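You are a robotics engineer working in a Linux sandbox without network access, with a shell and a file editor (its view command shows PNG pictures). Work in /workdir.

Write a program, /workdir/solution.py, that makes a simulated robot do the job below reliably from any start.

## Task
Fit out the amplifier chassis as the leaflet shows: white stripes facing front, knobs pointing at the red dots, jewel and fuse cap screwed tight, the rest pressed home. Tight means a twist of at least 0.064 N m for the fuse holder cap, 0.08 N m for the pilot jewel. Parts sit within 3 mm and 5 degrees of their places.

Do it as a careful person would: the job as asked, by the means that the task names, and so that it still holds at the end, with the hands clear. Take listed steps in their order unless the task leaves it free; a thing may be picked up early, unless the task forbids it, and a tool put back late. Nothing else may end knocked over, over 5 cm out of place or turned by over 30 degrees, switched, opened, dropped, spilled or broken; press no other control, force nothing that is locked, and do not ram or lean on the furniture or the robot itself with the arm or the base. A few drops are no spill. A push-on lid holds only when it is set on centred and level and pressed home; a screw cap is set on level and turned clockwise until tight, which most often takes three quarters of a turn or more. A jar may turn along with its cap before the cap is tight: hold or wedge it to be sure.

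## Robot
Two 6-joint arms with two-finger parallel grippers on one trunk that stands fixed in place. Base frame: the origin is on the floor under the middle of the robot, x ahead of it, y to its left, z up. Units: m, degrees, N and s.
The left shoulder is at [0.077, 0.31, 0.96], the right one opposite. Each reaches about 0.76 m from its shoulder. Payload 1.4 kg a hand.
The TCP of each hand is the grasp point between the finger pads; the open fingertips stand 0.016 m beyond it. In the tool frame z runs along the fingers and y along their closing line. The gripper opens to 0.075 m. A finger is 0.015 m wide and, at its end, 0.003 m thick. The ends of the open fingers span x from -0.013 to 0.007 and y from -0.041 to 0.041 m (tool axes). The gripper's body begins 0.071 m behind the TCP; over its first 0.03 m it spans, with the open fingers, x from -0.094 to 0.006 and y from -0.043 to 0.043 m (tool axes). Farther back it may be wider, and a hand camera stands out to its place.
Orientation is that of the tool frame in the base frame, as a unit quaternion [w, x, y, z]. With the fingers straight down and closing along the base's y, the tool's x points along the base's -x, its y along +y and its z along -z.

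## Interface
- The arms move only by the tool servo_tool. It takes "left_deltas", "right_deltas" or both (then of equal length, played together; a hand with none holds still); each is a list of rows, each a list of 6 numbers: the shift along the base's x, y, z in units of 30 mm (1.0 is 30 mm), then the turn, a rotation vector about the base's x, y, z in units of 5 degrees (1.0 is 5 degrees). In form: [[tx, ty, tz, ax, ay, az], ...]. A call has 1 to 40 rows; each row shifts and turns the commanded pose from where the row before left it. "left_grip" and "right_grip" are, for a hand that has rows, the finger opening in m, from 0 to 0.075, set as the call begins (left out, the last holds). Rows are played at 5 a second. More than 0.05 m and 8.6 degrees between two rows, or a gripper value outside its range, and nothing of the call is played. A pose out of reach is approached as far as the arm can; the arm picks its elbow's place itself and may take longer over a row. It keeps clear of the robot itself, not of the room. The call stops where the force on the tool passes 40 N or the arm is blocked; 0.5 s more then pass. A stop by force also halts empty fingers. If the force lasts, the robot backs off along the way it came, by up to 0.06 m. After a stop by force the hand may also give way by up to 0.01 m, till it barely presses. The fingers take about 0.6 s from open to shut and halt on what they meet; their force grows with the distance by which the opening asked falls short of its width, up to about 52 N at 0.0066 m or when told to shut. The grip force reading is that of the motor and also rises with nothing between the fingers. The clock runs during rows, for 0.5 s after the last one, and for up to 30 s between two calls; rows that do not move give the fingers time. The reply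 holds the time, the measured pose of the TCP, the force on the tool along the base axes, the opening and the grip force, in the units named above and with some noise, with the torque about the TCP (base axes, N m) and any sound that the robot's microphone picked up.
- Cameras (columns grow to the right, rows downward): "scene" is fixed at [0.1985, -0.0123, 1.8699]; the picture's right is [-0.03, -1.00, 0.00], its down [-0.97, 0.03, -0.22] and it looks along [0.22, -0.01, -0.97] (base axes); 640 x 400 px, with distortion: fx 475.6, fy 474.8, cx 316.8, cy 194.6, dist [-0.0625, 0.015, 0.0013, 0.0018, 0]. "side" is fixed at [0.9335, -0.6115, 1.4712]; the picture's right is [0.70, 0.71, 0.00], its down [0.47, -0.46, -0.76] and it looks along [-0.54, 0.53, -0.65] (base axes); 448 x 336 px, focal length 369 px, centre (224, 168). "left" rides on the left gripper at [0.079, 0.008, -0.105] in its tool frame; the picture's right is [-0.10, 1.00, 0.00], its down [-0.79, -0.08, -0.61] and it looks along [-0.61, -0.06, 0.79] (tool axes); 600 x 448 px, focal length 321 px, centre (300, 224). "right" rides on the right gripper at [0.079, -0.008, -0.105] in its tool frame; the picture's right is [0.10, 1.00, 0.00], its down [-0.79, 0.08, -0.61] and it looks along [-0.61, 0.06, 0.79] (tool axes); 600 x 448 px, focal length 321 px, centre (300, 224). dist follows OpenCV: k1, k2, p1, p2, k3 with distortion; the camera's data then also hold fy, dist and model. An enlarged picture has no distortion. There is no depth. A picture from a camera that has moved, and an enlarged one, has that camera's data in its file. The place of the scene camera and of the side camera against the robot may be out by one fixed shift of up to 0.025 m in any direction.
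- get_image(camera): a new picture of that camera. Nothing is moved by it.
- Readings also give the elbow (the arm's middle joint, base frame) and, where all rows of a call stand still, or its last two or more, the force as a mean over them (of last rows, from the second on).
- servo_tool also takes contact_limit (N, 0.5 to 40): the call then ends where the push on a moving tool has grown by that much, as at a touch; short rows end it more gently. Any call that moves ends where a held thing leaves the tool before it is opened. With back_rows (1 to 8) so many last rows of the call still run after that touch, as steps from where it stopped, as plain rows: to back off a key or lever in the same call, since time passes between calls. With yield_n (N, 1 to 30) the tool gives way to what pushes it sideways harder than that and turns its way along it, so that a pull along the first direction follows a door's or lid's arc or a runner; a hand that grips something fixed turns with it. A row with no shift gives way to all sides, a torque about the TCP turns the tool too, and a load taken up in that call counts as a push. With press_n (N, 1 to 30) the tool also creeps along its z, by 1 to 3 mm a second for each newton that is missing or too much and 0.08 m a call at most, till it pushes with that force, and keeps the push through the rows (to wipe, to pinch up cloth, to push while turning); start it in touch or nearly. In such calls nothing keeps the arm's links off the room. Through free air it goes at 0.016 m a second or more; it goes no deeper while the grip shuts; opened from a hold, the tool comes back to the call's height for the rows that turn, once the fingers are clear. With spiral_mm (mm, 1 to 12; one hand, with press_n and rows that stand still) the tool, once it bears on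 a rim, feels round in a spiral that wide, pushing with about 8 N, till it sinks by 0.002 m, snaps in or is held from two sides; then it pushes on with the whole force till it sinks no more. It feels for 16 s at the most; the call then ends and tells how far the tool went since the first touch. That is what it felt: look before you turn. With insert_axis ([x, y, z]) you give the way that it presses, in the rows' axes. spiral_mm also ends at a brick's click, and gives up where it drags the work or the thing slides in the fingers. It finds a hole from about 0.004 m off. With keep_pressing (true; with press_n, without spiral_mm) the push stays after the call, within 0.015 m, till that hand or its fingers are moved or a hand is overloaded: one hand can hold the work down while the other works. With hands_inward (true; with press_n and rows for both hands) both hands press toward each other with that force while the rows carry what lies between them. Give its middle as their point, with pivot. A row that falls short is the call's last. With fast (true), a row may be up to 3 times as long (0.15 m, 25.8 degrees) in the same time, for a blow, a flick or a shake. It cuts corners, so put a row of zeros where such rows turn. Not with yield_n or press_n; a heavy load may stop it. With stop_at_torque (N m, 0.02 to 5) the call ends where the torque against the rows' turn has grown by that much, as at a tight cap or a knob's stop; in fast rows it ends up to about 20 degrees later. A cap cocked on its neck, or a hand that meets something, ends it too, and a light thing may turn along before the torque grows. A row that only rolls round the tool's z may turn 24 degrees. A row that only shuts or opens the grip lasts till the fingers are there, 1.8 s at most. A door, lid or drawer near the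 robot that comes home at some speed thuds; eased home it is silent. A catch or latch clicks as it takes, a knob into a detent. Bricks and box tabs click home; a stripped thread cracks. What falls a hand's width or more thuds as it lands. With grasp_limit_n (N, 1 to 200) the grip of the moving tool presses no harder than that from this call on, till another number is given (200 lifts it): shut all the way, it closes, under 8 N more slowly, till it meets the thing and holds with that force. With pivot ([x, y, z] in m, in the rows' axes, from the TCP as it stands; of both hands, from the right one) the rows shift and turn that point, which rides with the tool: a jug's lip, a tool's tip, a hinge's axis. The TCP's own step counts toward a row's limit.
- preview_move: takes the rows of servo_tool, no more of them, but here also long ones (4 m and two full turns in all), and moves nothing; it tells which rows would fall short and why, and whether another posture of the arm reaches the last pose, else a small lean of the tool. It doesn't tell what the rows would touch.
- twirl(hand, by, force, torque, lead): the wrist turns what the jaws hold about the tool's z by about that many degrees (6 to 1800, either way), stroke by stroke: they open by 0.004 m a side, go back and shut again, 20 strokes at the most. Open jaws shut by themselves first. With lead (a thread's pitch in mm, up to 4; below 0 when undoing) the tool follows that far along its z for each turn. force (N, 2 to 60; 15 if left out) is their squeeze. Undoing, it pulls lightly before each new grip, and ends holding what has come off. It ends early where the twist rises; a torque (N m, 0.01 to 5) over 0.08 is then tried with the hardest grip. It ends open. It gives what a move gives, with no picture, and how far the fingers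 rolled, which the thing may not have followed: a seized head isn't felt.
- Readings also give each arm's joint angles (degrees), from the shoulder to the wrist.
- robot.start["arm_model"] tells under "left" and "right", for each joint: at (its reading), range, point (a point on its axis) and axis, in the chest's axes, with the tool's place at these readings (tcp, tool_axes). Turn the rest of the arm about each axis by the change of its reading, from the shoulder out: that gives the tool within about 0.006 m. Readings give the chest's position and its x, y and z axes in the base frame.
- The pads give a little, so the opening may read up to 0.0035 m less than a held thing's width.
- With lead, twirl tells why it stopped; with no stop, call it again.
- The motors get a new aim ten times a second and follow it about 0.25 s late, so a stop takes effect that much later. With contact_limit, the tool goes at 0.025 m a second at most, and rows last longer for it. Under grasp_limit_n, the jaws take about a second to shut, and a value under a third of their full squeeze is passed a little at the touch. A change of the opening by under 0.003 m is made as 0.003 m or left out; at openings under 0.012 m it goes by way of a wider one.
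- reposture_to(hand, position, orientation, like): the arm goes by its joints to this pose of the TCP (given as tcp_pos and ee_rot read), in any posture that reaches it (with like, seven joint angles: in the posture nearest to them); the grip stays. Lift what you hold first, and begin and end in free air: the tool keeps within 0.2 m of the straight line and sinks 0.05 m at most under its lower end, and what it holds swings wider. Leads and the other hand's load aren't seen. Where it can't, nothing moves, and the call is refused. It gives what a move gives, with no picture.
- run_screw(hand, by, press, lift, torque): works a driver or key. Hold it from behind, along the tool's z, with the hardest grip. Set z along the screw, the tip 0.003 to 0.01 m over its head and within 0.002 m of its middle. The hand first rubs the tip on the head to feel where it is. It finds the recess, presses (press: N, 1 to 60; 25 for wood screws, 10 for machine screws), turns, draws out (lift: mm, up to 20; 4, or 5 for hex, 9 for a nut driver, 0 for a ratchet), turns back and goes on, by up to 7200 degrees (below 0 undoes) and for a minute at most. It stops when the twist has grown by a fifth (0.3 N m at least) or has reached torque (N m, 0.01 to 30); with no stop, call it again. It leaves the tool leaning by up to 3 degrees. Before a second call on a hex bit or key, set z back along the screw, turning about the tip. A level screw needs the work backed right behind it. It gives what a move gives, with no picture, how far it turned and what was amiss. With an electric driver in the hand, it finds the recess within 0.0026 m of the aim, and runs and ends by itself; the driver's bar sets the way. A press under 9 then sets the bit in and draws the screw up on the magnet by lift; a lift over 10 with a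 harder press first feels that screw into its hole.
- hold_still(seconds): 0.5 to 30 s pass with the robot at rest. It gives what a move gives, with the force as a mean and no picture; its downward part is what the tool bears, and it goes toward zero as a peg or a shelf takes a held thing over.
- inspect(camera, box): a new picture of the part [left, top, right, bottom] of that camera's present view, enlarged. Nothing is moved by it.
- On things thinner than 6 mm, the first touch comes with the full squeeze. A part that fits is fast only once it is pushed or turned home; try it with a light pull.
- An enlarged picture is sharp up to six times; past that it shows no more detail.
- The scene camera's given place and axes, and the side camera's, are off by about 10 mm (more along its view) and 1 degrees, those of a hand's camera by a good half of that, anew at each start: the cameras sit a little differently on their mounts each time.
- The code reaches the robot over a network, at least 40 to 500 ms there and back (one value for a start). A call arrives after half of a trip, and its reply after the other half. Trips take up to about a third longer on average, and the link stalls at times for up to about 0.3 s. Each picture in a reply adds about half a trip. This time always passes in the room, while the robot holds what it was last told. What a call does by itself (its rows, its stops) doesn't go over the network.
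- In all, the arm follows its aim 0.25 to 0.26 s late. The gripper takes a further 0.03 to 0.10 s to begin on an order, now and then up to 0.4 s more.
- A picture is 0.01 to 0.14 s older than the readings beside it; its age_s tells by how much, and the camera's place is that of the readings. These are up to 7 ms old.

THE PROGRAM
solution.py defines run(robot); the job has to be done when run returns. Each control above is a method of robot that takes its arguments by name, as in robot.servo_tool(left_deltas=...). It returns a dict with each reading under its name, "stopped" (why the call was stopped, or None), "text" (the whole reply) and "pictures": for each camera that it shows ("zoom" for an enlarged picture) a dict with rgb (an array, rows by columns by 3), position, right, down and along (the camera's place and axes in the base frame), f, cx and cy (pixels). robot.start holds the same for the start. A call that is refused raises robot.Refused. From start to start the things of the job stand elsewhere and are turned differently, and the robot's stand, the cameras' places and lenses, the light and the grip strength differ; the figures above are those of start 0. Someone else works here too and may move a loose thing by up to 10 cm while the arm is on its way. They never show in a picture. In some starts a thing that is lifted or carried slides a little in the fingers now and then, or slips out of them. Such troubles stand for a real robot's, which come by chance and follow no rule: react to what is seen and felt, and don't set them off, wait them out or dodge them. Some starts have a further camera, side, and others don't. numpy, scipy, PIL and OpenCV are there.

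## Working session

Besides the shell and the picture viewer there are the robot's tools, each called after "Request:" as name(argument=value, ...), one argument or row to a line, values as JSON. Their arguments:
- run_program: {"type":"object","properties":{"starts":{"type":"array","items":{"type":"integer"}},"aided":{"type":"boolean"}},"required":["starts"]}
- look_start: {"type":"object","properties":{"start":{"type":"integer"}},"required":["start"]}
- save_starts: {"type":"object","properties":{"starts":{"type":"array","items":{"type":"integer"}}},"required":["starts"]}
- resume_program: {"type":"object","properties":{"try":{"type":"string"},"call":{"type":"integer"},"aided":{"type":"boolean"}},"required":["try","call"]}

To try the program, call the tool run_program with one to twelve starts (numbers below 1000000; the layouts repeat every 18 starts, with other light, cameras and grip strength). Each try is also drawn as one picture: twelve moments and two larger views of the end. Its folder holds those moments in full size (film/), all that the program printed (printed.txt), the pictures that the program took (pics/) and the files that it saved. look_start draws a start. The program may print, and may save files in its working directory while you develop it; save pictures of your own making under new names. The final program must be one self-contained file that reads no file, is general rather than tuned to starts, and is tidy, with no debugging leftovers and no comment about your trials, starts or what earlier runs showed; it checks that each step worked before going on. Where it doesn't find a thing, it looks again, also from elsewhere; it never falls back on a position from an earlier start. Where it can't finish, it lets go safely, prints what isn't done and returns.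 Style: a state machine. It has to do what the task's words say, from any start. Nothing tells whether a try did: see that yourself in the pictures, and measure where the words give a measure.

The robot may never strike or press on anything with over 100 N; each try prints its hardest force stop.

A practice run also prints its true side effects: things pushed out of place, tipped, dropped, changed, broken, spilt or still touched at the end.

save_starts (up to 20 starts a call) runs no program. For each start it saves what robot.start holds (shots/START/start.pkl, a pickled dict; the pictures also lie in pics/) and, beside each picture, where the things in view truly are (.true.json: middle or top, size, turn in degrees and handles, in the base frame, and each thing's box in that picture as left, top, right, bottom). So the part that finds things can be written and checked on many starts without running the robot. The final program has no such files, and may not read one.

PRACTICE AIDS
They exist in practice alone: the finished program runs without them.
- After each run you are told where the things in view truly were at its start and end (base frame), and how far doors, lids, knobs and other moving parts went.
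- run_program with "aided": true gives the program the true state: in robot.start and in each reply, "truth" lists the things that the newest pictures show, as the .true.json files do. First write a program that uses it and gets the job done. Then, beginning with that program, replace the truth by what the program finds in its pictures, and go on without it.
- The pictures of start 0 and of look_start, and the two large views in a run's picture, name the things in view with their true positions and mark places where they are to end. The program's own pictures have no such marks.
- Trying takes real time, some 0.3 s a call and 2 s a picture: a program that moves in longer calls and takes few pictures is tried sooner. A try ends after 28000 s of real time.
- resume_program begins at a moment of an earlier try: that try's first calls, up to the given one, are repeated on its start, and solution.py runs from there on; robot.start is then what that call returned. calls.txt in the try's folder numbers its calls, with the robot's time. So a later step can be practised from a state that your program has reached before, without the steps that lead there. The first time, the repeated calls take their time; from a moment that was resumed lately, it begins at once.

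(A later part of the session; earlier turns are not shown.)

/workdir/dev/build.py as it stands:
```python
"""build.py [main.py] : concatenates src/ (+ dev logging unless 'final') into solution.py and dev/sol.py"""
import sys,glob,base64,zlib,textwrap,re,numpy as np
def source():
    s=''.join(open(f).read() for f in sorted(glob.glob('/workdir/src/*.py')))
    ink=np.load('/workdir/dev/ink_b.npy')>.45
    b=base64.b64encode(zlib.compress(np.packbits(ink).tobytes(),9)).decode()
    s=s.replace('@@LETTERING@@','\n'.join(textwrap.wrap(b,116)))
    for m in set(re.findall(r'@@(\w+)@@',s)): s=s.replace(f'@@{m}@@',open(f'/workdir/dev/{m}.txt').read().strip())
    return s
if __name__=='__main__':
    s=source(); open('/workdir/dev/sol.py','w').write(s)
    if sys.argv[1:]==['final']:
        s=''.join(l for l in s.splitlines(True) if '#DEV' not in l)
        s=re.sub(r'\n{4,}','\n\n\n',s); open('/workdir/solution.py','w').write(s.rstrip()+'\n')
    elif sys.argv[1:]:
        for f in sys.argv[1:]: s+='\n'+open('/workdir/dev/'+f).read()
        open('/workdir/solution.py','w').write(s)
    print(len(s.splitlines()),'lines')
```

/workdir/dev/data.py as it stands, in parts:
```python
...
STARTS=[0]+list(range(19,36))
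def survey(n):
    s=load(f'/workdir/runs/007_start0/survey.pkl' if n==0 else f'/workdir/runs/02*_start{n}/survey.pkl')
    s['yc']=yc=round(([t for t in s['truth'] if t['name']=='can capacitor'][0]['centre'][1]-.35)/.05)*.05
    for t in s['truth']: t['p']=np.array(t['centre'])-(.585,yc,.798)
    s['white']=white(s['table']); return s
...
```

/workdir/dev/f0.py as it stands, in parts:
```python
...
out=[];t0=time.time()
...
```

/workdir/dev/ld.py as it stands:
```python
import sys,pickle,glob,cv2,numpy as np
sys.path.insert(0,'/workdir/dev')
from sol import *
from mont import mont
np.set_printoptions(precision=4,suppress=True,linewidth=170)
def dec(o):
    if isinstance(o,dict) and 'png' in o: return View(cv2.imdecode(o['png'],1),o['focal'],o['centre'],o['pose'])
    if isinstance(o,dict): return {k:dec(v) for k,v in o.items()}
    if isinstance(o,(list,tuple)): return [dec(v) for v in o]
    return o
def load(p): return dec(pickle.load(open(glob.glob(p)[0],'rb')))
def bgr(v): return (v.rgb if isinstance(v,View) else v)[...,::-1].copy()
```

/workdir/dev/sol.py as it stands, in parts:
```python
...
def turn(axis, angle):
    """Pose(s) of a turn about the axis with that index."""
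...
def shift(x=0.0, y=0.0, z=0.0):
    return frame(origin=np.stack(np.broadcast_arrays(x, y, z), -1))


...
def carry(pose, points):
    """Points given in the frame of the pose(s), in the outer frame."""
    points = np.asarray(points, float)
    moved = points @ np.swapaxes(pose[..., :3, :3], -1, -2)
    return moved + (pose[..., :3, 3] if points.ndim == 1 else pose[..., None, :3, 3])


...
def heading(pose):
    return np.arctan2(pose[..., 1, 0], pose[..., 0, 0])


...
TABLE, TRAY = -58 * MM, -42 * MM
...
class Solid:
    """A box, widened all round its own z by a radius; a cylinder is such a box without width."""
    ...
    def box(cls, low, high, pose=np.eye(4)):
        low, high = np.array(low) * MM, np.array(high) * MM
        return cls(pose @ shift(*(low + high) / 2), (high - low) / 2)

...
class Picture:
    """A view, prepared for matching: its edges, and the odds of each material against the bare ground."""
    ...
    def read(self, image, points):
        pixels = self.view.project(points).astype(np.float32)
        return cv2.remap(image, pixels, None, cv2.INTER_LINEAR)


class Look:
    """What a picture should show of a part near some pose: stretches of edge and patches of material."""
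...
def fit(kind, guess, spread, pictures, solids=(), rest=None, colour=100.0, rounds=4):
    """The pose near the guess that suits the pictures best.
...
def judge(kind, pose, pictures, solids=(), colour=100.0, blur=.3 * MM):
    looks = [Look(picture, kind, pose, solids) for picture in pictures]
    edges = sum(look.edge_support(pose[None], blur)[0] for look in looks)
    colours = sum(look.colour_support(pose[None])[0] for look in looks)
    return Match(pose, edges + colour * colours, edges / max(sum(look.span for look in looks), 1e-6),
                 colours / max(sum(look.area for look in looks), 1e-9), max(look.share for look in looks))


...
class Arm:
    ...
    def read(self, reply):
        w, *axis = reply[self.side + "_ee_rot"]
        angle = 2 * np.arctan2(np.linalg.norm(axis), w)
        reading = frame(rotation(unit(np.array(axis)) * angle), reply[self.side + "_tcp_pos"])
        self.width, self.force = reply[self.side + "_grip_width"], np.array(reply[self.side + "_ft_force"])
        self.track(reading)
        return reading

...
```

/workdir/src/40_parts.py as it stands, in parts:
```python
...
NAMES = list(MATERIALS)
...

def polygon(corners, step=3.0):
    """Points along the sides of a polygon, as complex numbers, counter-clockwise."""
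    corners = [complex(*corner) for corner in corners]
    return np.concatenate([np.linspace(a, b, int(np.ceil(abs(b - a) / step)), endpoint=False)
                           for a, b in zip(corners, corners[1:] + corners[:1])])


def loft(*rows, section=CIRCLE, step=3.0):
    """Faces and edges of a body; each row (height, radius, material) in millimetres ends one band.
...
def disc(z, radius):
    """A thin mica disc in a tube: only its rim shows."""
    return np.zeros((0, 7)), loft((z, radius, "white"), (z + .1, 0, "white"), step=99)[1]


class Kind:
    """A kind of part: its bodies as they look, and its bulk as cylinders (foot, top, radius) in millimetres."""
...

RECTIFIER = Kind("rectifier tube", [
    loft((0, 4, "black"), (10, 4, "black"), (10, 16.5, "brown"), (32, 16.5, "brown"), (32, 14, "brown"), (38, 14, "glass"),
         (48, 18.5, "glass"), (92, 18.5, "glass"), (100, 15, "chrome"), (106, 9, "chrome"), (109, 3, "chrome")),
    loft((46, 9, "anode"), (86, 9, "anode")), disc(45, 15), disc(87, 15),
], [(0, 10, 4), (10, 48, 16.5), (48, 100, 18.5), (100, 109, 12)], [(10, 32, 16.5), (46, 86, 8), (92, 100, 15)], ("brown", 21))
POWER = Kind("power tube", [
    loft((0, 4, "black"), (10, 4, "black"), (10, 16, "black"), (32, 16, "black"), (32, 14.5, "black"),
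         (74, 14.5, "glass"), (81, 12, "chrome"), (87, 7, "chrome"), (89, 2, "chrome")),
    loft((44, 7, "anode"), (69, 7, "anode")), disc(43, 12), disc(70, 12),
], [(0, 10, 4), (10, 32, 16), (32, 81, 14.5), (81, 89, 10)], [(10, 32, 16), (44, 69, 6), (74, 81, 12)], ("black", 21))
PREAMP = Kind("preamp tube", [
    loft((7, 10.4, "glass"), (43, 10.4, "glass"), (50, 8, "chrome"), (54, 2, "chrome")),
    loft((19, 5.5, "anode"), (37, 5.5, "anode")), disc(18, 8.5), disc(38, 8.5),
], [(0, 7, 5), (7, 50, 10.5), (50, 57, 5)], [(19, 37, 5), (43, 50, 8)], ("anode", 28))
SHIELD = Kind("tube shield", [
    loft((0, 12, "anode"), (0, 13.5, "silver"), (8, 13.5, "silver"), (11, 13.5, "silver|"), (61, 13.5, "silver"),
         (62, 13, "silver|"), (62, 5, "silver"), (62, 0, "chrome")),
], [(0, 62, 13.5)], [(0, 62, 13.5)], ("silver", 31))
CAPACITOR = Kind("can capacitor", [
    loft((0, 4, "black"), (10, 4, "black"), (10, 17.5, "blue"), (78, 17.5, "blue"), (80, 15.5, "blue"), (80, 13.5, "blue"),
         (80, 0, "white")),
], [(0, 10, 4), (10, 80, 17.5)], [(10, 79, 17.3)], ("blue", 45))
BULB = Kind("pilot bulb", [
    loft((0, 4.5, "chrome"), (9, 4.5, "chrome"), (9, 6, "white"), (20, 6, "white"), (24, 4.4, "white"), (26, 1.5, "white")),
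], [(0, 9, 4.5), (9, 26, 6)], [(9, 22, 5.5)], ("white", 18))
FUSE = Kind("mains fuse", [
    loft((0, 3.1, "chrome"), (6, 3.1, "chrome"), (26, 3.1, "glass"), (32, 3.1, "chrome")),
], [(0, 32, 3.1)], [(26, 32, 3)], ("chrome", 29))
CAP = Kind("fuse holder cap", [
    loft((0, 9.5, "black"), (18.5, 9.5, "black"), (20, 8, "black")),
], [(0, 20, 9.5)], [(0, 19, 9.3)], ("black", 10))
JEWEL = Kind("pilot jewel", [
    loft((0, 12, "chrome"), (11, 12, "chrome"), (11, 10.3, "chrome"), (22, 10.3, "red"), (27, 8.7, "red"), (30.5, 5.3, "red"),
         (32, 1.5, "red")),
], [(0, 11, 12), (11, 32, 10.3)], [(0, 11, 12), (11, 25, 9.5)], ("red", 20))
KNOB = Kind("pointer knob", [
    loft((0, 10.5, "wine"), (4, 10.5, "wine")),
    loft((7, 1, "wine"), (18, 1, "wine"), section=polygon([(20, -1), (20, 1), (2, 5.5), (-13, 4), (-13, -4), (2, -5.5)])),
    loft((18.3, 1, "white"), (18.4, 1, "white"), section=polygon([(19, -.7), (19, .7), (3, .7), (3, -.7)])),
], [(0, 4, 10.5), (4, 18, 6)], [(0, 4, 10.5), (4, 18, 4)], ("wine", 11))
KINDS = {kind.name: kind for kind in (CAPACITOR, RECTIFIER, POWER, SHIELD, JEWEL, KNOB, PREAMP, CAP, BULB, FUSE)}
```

View /workdir/dev/v/a.png

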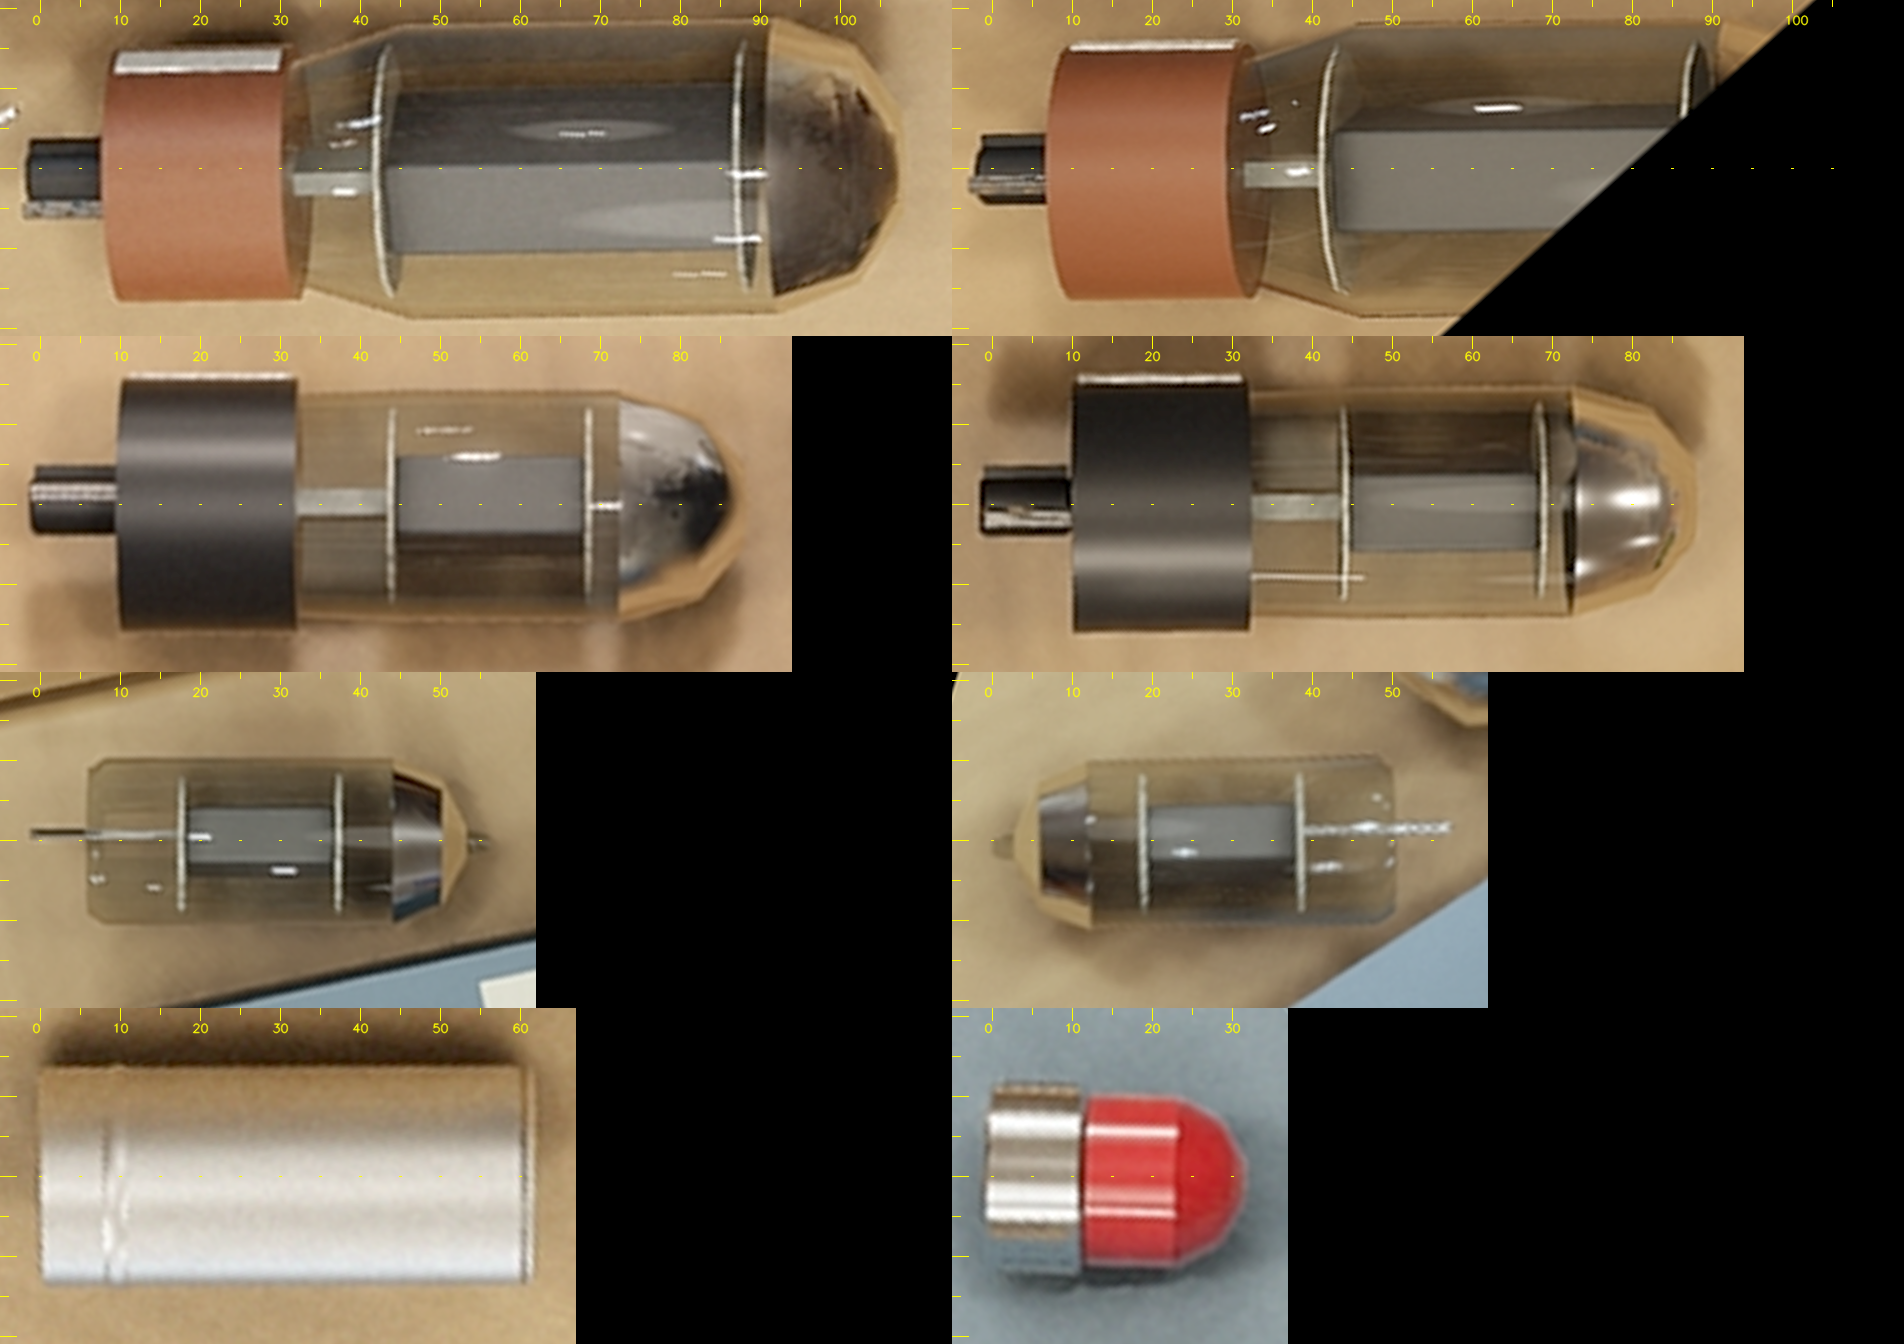

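```bash
cd /workdir && python3 - <<'E'
p='src/40_parts.py'; s=open(p).read()
i=s.index('RECTIFIER = Kind'); j=s.index('KINDS = {')
s=s[:i]+'''RECTIFIER = Kind("rectifier tube", [
    loft((0, 4.2, "black"), (11, 4.2, "black"), (11, 15.8, "brown"), (33, 15.8, "brown"), (33, 14.3, "brown"),
         (47, 18.4, "glass"), (93, 18.4, "glass"), (102.5, 15, "chrome"), (107.5, 8, "chrome"), (109, 0, "chrome")),
    loft((46, 8, "anode"), (88, 8, "anode")), disc(45, 15.5), disc(89.3, 15.5),
], [(0, 11, 4.2), (11, 43, 16), (43, 99, 18.5), (99, 109, 13)], [(11, 33, 15.8), (46, 88, 7), (93, 102, 15)], ("brown", 22))
POWER = Kind("power tube", [
    loft((0, 4.2, "black"), (11, 4.2, "black"), (11, 15.8, "black"), (33, 15.8, "black"), (33, 14.2, "black"),
         (73.5, 14.2, "glass"), (83.5, 11.5, "chrome"), (88, 6, "chrome"), (89, 0, "chrome")),
    loft((46, 6.5, "anode"), (69, 6.5, "anode")), disc(45, 12), disc(69.7, 12),
], [(0, 11, 4.2), (11, 33, 16), (33, 80, 14.3), (80, 89, 10)], [(11, 33, 15.8), (46, 69, 6), (73.5, 83, 12)], ("black", 22))
PREAMP = Kind("preamp tube", [
    loft((7, 8.5, "glass"), (9, 10.3, "glass"), (45, 10.3, "glass"), (51, 8, "chrome"), (54.3, 1.5, "chrome"),
         (57, 1.2, "glass")),
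    loft((19.5, 4.8, "anode"), (37.5, 4.8, "anode")), disc(18.7, 8.5), disc(38.3, 8.5),
], [(0, 7, 4), (7, 50, 10.4), (50, 57, 4)], [(19.5, 37.5, 4.5), (45, 51, 8.5)], ("anode", 28.5))
SHIELD = Kind("tube shield", [
    loft((.2, 12, "anode"), (0, 13.4, "silver"), (8, 13.4, "silver"), (11, 13.4, "silver|"), (60.5, 13.4, "silver"),
         (62, 13.2, "silver|"), (62, 5, "silver"), (62, 0, "chrome")),
], [(0, 62, 13.5)], [(0, 62, 13.4)], ("silver", 31))
CAPACITOR = Kind("can capacitor", [
    loft((0, 4.2, "black"), (10, 4.2, "black"), (10, 17.2, "blue"), (78, 17.2, "blue"), (80, 15.5, "blue"),
         (80, 13.5, "blue"), (80, 0, "white")),
], [(0, 10, 4.2), (10, 80, 17.5)], [(10, 79, 17.2)], ("blue", 45))
BULB = Kind("pilot bulb", [
    loft((0, 4.5, "chrome"), (9, 4.5, "chrome"), (9, 6, "white"), (20, 6, "white"), (24, 4.4, "white"), (26, 1.5, "white")),
], [(0, 9, 4.5), (9, 26, 6)], [(9, 22, 5.5)], ("white", 18))
FUSE = Kind("mains fuse", [
    loft((0, 3.1, "chrome"), (6, 3.1, "chrome"), (26, 3.1, "glass"), (32, 3.1, "chrome")),
], [(0, 32, 3.1)], [(26, 32, 3)], ("chrome", 29))
CAP = Kind("fuse holder cap", [
    loft((0, 9.5, "black"), (18.5, 9.5, "black"), (20, 8, "black")),
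], [(0, 20, 9.5)], [(0, 19, 9.3)], ("black", 10))
JEWEL = Kind("pilot jewel", [
    loft((.2, 9, "black"), (0, 11.8, "chrome"), (12, 11.8, "chrome"), (12, 10.3, "chrome"), (24, 10.3, "red"),
         (29.5, 7.7, "red"), (31.5, 4, "red"), (32, 0, "red")),
], [(0, 12, 12), (12, 32, 10.3)], [(0, 12, 11.8), (12, 26, 9.5)], ("red", 21))
KNOB = Kind("pointer knob", [
    loft((0, 10.5, "wine"), (4, 10.5, "wine")),
    loft((7, 1, "wine"), (18, 1, "wine"), section=polygon([(16.5, 1), (-1, 5.5), (-16.5, 3.5)])),
    loft((18.3, 1, "white"), (18.4, 1, "white"), section=polygon([(15.5, .7), (1.5, .7)])),
], [(0, 4, 10.5), (4, 18, 6)], [(0, 4, 10.5), (4, 18, 4)], ("wine", 11))
'''+s[j:]
s=s.replace('''def polygon(corners, step=3.0):
    """Points along the sides of a polygon, as complex numbers, counter-clockwise."""
    corners = [complex(*corner) for corner in corners]
''','''def polygon(half, step=3.0):
    """Points round a polygon, as complex numbers, from the corners of its left half."""
    corners = [complex(x, y) for x, y in half] + [complex(x, -y) for x, y in reversed(half)]
''')
open(p,'w').write(s)
E
python3 dev/build.py && cd dev && python3 f0.py | tail -10 && cat > f2.py <<'E'
from data import *
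o=pickle.load(open('fits0.pkl','rb'))
s0=survey(0)
def tune(name,build,p0,step=.25):
    xs=[x for x in o if x['name']==name and x['n'] and x['tilt']<3][:24]; k=KINDS[name]
    data=[]
    for x in xs:
        h=heading(x['pose']) if name=='pointer knob' else 0
        data.append((Picture(x['view'],x['white']),shift(*(x['p']+(.0002,.0001,0)))@turn(2,h)@shift(z=-k.length/2)))
    for c in s0['close']:
        if c['name']==name:
            P=Picture(c['view'],s0['white']); g=shift(*(c['p']-(0,.005,.001)))@shift(z=-k.length/2)
            data+= [(P,fit(k,g,np.diag([.001,.001,.0005,0,0,0])[:3],[P]).pose)]*4
    T=[Solid.box((-300,-600,-58),(100,600,-42))]
    def sc(p):
        K=Kind(name,build(*p),[(0,k.length*1e3,1)],[],None); K.opaque=k.opaque
        return sum(judge(K,g,[P],T,0).score for P,g in data)/len(data)*1e3
    p=list(p0); best=sc(p); print(name,best)
    for it in range(2):
        for i in range(len(p)):
            for d in (4*step,-4*step,step,-step):
                for _ in range(4):
                    q=list(p); q[i]+=d; v=sc(q)
                    if v>best+.03: p,best=q,v
                    else: break
    print(np.round(p,2),best,flush=True)
tune('pointer knob',lambda r,h,z0,z1,a,b,c,d,e,f,g,i,j:[loft((0,r,'wine'),(h,r,'wine')),loft((z0,1,'wine'),(z1,1,'wine'),section=polygon([(a,b),(c,d),(e,f)])),loft((z1+.2,1,'white'),(z1+.3,1,'white'),section=polygon([(g,j),(i,j)]))],(10.5,4,7,18,16.5,1,-1,5.5,-16.5,3.5,15.5,1.5,.7))
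tune('pilot bulb',lambda r,a,b,c,d:[loft((9,r,'white'),(a,r,'white'),(b,c,'white'),(26,d,'white'))],(6,20,24,4.4,1.5))
tune('mains fuse',lambda r,a,b,c:[loft((0,b,'glass'),(a,b,'glass'),(a,r,'chrome'),(31.3,r,'chrome'),(32,c,'chrome'))],(3.1,26,3,2.5))
tune('fuse holder cap',lambda r,a,b:[loft((0,r,'black'),(a,r,'black'),(20,b,'black'))],(9.5,18.5,8))
tune('can capacitor',lambda r,a,b,c,d:[loft((10,r,'blue'),(a,r,'blue'),(d,b,'blue'),(d,c,'blue'),(d,0,'white'))],(17.2,78,15.5,13.5,80))
E
python3 f2.py
```

```text
1089 lines
can capacitor 18 edges [0.21 0.24 0.26] col [0.59 0.73 0.8 ] [0.1 0.  0. ] [0.2 0.3 0. ]
rectifier tube 18 edges [0.15 0.33 0.39] col [0.28 0.57 0.75] [0.2 0.3 0. ] [0.5 0.5 0. ]
power tube 36 edges [0.13 0.25 0.42] col [0.29 0.48 0.69] [0.1 0.1 0. ] [0.4 0.5 0. ]
tube shield 54 edges [0.14 0.24 0.35] col [-0.09  0.32  0.56] [ 0.3 -0.   0. ] [0.4 0.5 0. ]
pilot jewel 18 edges [0.14 0.19 0.47] col [0.36 0.52 0.67] [-0.2  0.4  0. ] [0.5 0.4 0. ]
pointer knob 40 edges [0.15 0.17 0.23] col [0.14 0.74 0.78] [-0.1  0.2  0. ] [1.  0.4 0. ]
preamp tube 54 edges [0.2  0.32 0.41] col [0.21 0.5  0.7 ] [0.1 0.3 0. ] [0.5 0.4 0. ]
fuse holder cap 18 edges [0.27 0.32 0.38] col [0.85 0.99 1.  ] [-0.   0.2  0. ] [0.4 0.2 0. ]
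pilot bulb 16 edges [0.31 0.35 0.42] col [0.38 0.47 0.53] [0. 0. 0.] [0.3 0.3 0. ]
mains fuse 16 edges [0.24 0.29 0.41] col [-0.07  0.23  0.54] [0.1 0.1 0. ] [0.4 0.4 0. ]
pointer knob 46.15549874737672
[ 10.5    4.     5.5   18.    16.25   1.    -1.     5.5  -16.     4.5   15.75  -2.25   0.95] 71.60999235623814
pilot bulb 22.568220911257985
[ 6.   20.   24.25  4.4   1.5 ] 26.79117132492666
mains fuse 25.43215535290927
[ 3.1  26.75  3.    2.5 ] 26.322080867872824
fuse holder cap 42.52908838751562
[ 9.75 18.75  8.75] 53.57896248545574
can capacitor 106.12002548167996
[17.45 77.75 15.75 13.5  80.  ] 116.73510543726607
```

```bash
cd /workdir && python3 - <<'E'
p='src/40_parts.py'; s=open(p).read()
s=s.replace('''loft((7, 1, "wine"), (18, 1, "wine"), section=polygon([(16.5, 1), (-1, 5.5), (-16.5, 3.5)])),
    loft((18.3, 1, "white"), (18.4, 1, "white"), section=polygon([(15.5, .7), (1.5, .7)])),''','''loft((5.5, 1, "wine"), (18, 1, "wine"), section=polygon([(16.3, 1), (-1, 5.5), (-16, 4.5)])),
    loft((18.2, 1, "white"), (18.3, 1, "white"), section=polygon([(15.7, .95), (-2.2, .95)])),''')
s=s.replace('loft((0, 9.5, "black"), (18.5, 9.5, "black"), (20, 8, "black"))','loft((0, 9.7, "black"), (18.7, 9.7, "black"), (20, 8.6, "black"))')
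s=s.replace('(10, 17.2, "blue"), (78, 17.2, "blue"), (80, 15.5, "blue")','(10, 17.4, "blue"), (77.8, 17.4, "blue"), (80, 15.7, "blue")')
s=s.replace('(26, 3.1, "glass")','(26.5, 3.1, "glass")')
open(p,'w').write(s)
E
python3 dev/build.py && cd dev && python3 f0.py | tail -10 && cat > f3.py <<'E'
from data import *
o=pickle.load(open('fits0.pkl','rb')); D={}
for x in o:
    k=KINDS[x['name']]; P=Picture(x['view'],x['white']); T=[Solid.box((-300,-600,-58),(100,600,-42))] if x['tilt']<3 else []
    l=Look(P,k,x['pose'],T); c=P.read(P.colours,carry(x['pose'],l.faces[:,:3])[None])[0]
    for m in np.unique(l.faces[:,6]): D.setdefault((NAMES[int(m)],k.name.split()[-1 if k in(SHIELD,JEWEL,BULB,FUSE,CAP,KNOB,CAPACITOR) else 0],'up' if x['tilt']<3 else 'ly'),[]).append(c[l.faces[:,6]==m])
def st(c): q=np.percentile(c,[10,50,90],axis=0); return ' | '.join(' '.join(f'{v:5.2f}' for v in q[:,i]) for i in range(3))
for key in sorted(D):
    c=np.vstack(D[key])
    if len(c)>100: print(f'{str(key):38}{len(c):5}',st(c))
r=np.random.default_rng(0)
for n in STARTS:
    s=survey(n); P=Picture(s['table'],s['white']); out=[]
    for lo,hi in (((-.26,-.19,TABLE),(-.13,.19,TABLE)),((-.2,.24,TRAY),(0.01,.38,TRAY)),((-.2,-.38,TRAY),(0.01,-.25,TRAY))):
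        out.append(st(P.read(P.colours,r.uniform(lo,hi,(1,2000,3)))[0]))
    print(n,out[0],' || ',out[2])
E
python3 f3.py
```

```text
1089 lines
can capacitor 18 edges [0.23 0.27 0.29] col [0.56 0.7  0.78] [0.2 0.1 0. ] [0.2 0.3 0. ]
rectifier tube 18 edges [0.15 0.33 0.39] col [0.28 0.57 0.75] [0.2 0.3 0. ] [0.5 0.5 0. ]
power tube 36 edges [0.13 0.25 0.42] col [0.29 0.48 0.69] [0.1 0.1 0. ] [0.4 0.5 0. ]
tube shield 54 edges [0.14 0.24 0.35] col [-0.09  0.32  0.56] [ 0.3 -0.   0. ] [0.4 0.5 0. ]
pilot jewel 18 edges [0.14 0.19 0.47] col [0.36 0.52 0.67] [-0.2  0.4  0. ] [0.5 0.4 0. ]
pointer knob 40 edges [0.21 0.24 0.29] col [0.12 0.74 0.78] [0.  0.1 0. ] [0.3 0.3 0. ]
preamp tube 54 edges [0.2  0.32 0.41] col [0.21 0.5  0.7 ] [0.1 0.3 0. ] [0.5 0.4 0. ]
fuse holder cap 18 edges [0.32 0.37 0.42] col [0.8  0.97 0.99] [0.  0.1 0. ] [0.4 0.2 0. ]
pilot bulb 16 edges [0.31 0.35 0.42] col [0.38 0.47 0.53] [0. 0. 0.] [0.3 0.3 0. ]
mains fuse 16 edges [0.24 0.29 0.42] col [-0.08  0.23  0.54] [0.2 0.2 0. ] [0.4 0.5 0. ]
('anode', 'power', 'ly')                291 -1.53 -0.75 -0.52 | -0.00  0.02  0.10 | -0.03  0.01  0.12
('anode', 'power', 'up')                105 -1.26 -0.78 -0.46 | -0.04  0.07  0.23 | -0.05  0.06  0.31
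('anode', 'preamp', 'ly')              1116 -1.42 -0.79 -0.55 | -0.01  0.02  0.10 | -0.04  0.00  0.13
('anode', 'rectifier', 'ly')            304 -1.38 -0.71 -0.56 | -0.00  0.02  0.09 | -0.02  0.00  0.11
('anode', 'shield', 'ly')               440 -1.71 -1.10 -0.51 | -0.06  0.05  0.20 | -0.10  0.02  0.27
('black', 'cap', 'up')                 2694 -1.78 -1.22 -1.04 | -0.17  0.02  0.06 | -0.15 -0.03  0.02
('black', 'power', 'ly')                796 -1.97 -1.40 -0.72 |  0.02  0.06  0.25 | -0.03  0.02  0.28
('black', 'power', 'up')                608 -1.79 -1.45 -0.66 | -0.23 -0.14  0.03 | -0.18 -0.12  0.01
('blue', 'capacitor', 'up')            1808 -1.21 -0.89 -0.47 | -0.60 -0.44 -0.22 | -0.72 -0.59 -0.32
('brown', 'rectifier', 'ly')            345 -1.32 -0.76 -0.50 |  0.33  0.48  0.59 |  0.17  0.34  0.48
('brown', 'rectifier', 'up')            131 -1.45 -1.21 -0.43 | -0.03  0.31  0.49 | -0.08  0.06  0.29
('chrome', 'fuse', 'up')               1032 -0.90 -0.70 -0.44 | -0.18  0.02  0.11 | -0.16 -0.01  0.10
('chrome', 'jewel', 'ly')               387 -0.99 -0.50  0.16 | -0.15  0.03  0.13 | -0.16 -0.03  0.07
('chrome', 'jewel', 'up')               517 -1.32 -0.91 -0.53 | -0.23 -0.10  0.69 | -0.19 -0.15 -0.01
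('chrome', 'power', 'ly')               271 -1.02 -0.67 -0.27 |  0.01  0.14  0.25 | -0.03  0.14  0.39
('chrome', 'power', 'up')              1137 -1.22 -0.64 -0.09 | -0.04  0.06  0.21 | -0.11  0.04  0.21
('chrome', 'preamp', 'ly')              894 -1.43 -0.66 -0.09 | -0.04  0.15  0.25 | -0.09  0.15  0.37
('chrome', 'preamp', 'up')              681 -1.02 -0.57  0.02 | -0.15  0.03  0.15 | -0.14 -0.00  0.15
('chrome', 'rectifier', 'ly')           167 -1.28 -0.72 -0.38 |  0.01  0.18  0.28 | -0.04  0.23  0.40
('chrome', 'rectifier', 'up')           337 -1.27 -0.70 -0.03 | -0.02  0.08  0.22 | -0.08  0.06  0.31
('glass', 'fuse', 'up')                 859 -1.41 -0.94 -0.55 | -0.21 -0.15 -0.05 | -0.17 -0.13 -0.07
('glass', 'power', 'ly')               1009 -1.65 -0.94 -0.60 |  0.01  0.12  0.23 | -0.00  0.18  0.36
('glass', 'power', 'up')                701 -1.52 -0.92 -0.38 | -0.18 -0.05  0.02 | -0.15 -0.03  0.04
('glass', 'preamp', 'ly')              4729 -1.39 -0.83 -0.52 |  0.01  0.14  0.22 | -0.01  0.22  0.36
('glass', 'preamp', 'up')               415 -1.22 -0.87 -0.41 | -0.07 -0.01  0.09 | -0.06  0.00  0.09
('glass', 'rectifier', 'ly')            900 -1.48 -0.91 -0.61 |  0.01  0.13  0.25 | -0.01  0.18  0.38
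('glass', 'rectifier', 'up')            248 -1.28 -0.79 -0.39 | -0.12 -0.02  0.14 | -0.12 -0.02  0.08
('red', 'jewel', 'ly')                  490 -1.17 -0.88 -0.55 |  0.51  1.22  1.57 | -0.17 -0.08 -0.03
('red', 'jewel', 'up')                 1198 -1.24 -0.91 -0.55 |  0.56  1.20  1.68 | -0.16 -0.08 -0.02
('silver', 'shield', 'ly')             7478 -0.66 -0.06  0.18 | -0.05 -0.01  0.15 | -0.11 -0.06  0.18
('silver', 'shield', 'up')              140 -0.61 -0.50  0.07 | -0.18 -0.08 -0.01 | -0.16 -0.10 -0.06
('white', 'bulb', 'up')                2005 -0.36 -0.02  0.16 | -0.04 -0.01  0.00 | -0.06 -0.03  0.00
('white', 'capacitor', 'up')            846 -0.27 -0.04  0.11 | -0.02  0.01  0.03 | -0.08 -0.05 -0.01
('white', 'knob', 'up')                 262  0.02  0.14  0.23 | -0.00  0.04  0.10 | -0.10 -0.08 -0.06
('wine', 'knob', 'up')                 5219 -1.63 -1.01 -0.67 |  0.20  0.77  0.92 | -0.13 -0.04  0.01
0 -0.38 -0.31 -0.26 |  0.15  0.17  0.19 |  0.26  0.27  0.29  ||  -0.80 -0.39 -0.35 | -0.19 -0.17 -0.09 | -0.18 -0.17 -0.15
19 -0.36 -0.29 -0.24 |  0.15  0.17  0.20 |  0.25  0.27  0.29  ||  -0.65 -0.36 -0.33 | -0.17 -0.16 -0.13 | -0.19 -0.18 -0.16
20 -0.31 -0.25 -0.20 |  0.13  0.15  0.17 |  0.21  0.23  0.24  ||  -0.63 -0.35 -0.32 | -0.19 -0.18 -0.17 | -0.19 -0.18 -0.18
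21 -0.29 -0.23 -0.19 |  0.13  0.14  0.16 |  0.22  0.24  0.26  ||  -0.71 -0.30 -0.26 | -0.14 -0.13  0.01 | -0.15 -0.14 -0.10
22 -0.31 -0.25 -0.21 |  0.13  0.15  0.16 |  0.22  0.24  0.26  ||  -0.61 -0.33 -0.31 | -0.17 -0.16 -0.11 | -0.17 -0.16 -0.15
23 -0.23 -0.18 -0.15 |  0.10  0.11  0.12 |  0.17  0.19  0.20  ||  -0.59 -0.30 -0.26 | -0.19 -0.17 -0.08 | -0.16 -0.14 -0.13
24 -0.28 -0.22 -0.18 |  0.12  0.13  0.15 |  0.20  0.22  0.24  ||  -0.77 -0.34 -0.29 | -0.16 -0.15  0.00 | -0.16 -0.15 -0.08
25 -0.30 -0.24 -0.20 |  0.13  0.14  0.16 |  0.23  0.25  0.27  ||  -0.66 -0.31 -0.28 | -0.16 -0.15 -0.10 | -0.15 -0.14 -0.12
26 -0.31 -0.25 -0.20 |  0.13  0.14  0.16 |  0.23  0.24  0.26  ||  -0.63 -0.33 -0.31 | -0.18 -0.17 -0.16 | -0.17 -0.16 -0.15
27 -0.29 -0.23 -0.17 |  0.12  0.13  0.15 |  0.22  0.24  0.26  ||  -0.55 -0.29 -0.27 | -0.15 -0.14 -0.13 | -0.14 -0.14 -0.13
28 -0.33 -0.26 -0.22 |  0.14  0.15  0.17 |  0.24  0.25  0.27  ||  -0.67 -0.33 -0.31 | -0.16 -0.15 -0.12 | -0.16 -0.15 -0.14
29 -0.31 -0.25 -0.20 |  0.13  0.15  0.16 |  0.21  0.22  0.25  ||  -0.65 -0.36 -0.33 | -0.18 -0.18 -0.01 | -0.18 -0.17 -0.13
30 -0.35 -0.28 -0.23 |  0.15  0.16  0.19 |  0.25  0.27  0.29  ||  -0.70 -0.35 -0.32 | -0.17 -0.16 -0.13 | -0.18 -0.17 -0.15
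31 -0.31 -0.24 -0.19 |  0.13  0.15  0.17 |  0.22  0.24  0.26  ||  -0.80 -0.31 -0.28 | -0.15 -0.14  0.01 | -0.16 -0.15 -0.11
32 -0.33 -0.27 -0.23 |  0.14  0.16  0.17 |  0.25  0.26  0.29  ||  -0.91 -0.38 -0.35 | -0.17 -0.16 -0.00 | -0.16 -0.15 -0.09
33 -0.27 -0.21 -0.16 |  0.12  0.13  0.15 |  0.20  0.22  0.24  ||  -0.68 -0.31 -0.26 | -0.15 -0.14 -0.06 | -0.15 -0.14 -0.13
34 -0.26 -0.20 -0.16 |  0.11  0.13  0.15 |  0.19  0.22  0.24  ||  -0.66 -0.28 -0.24 | -0.14 -0.13 -0.05 | -0.15 -0.14 -0.12
35 -0.32 -0.26 -0.21 |  0.13  0.15  0.17 |  0.23  0.25  0.27  ||  -0.82 -0.36 -0.33 | -0.19 -0.18 -0.01 | -0.17 -0.17 -0.10
```

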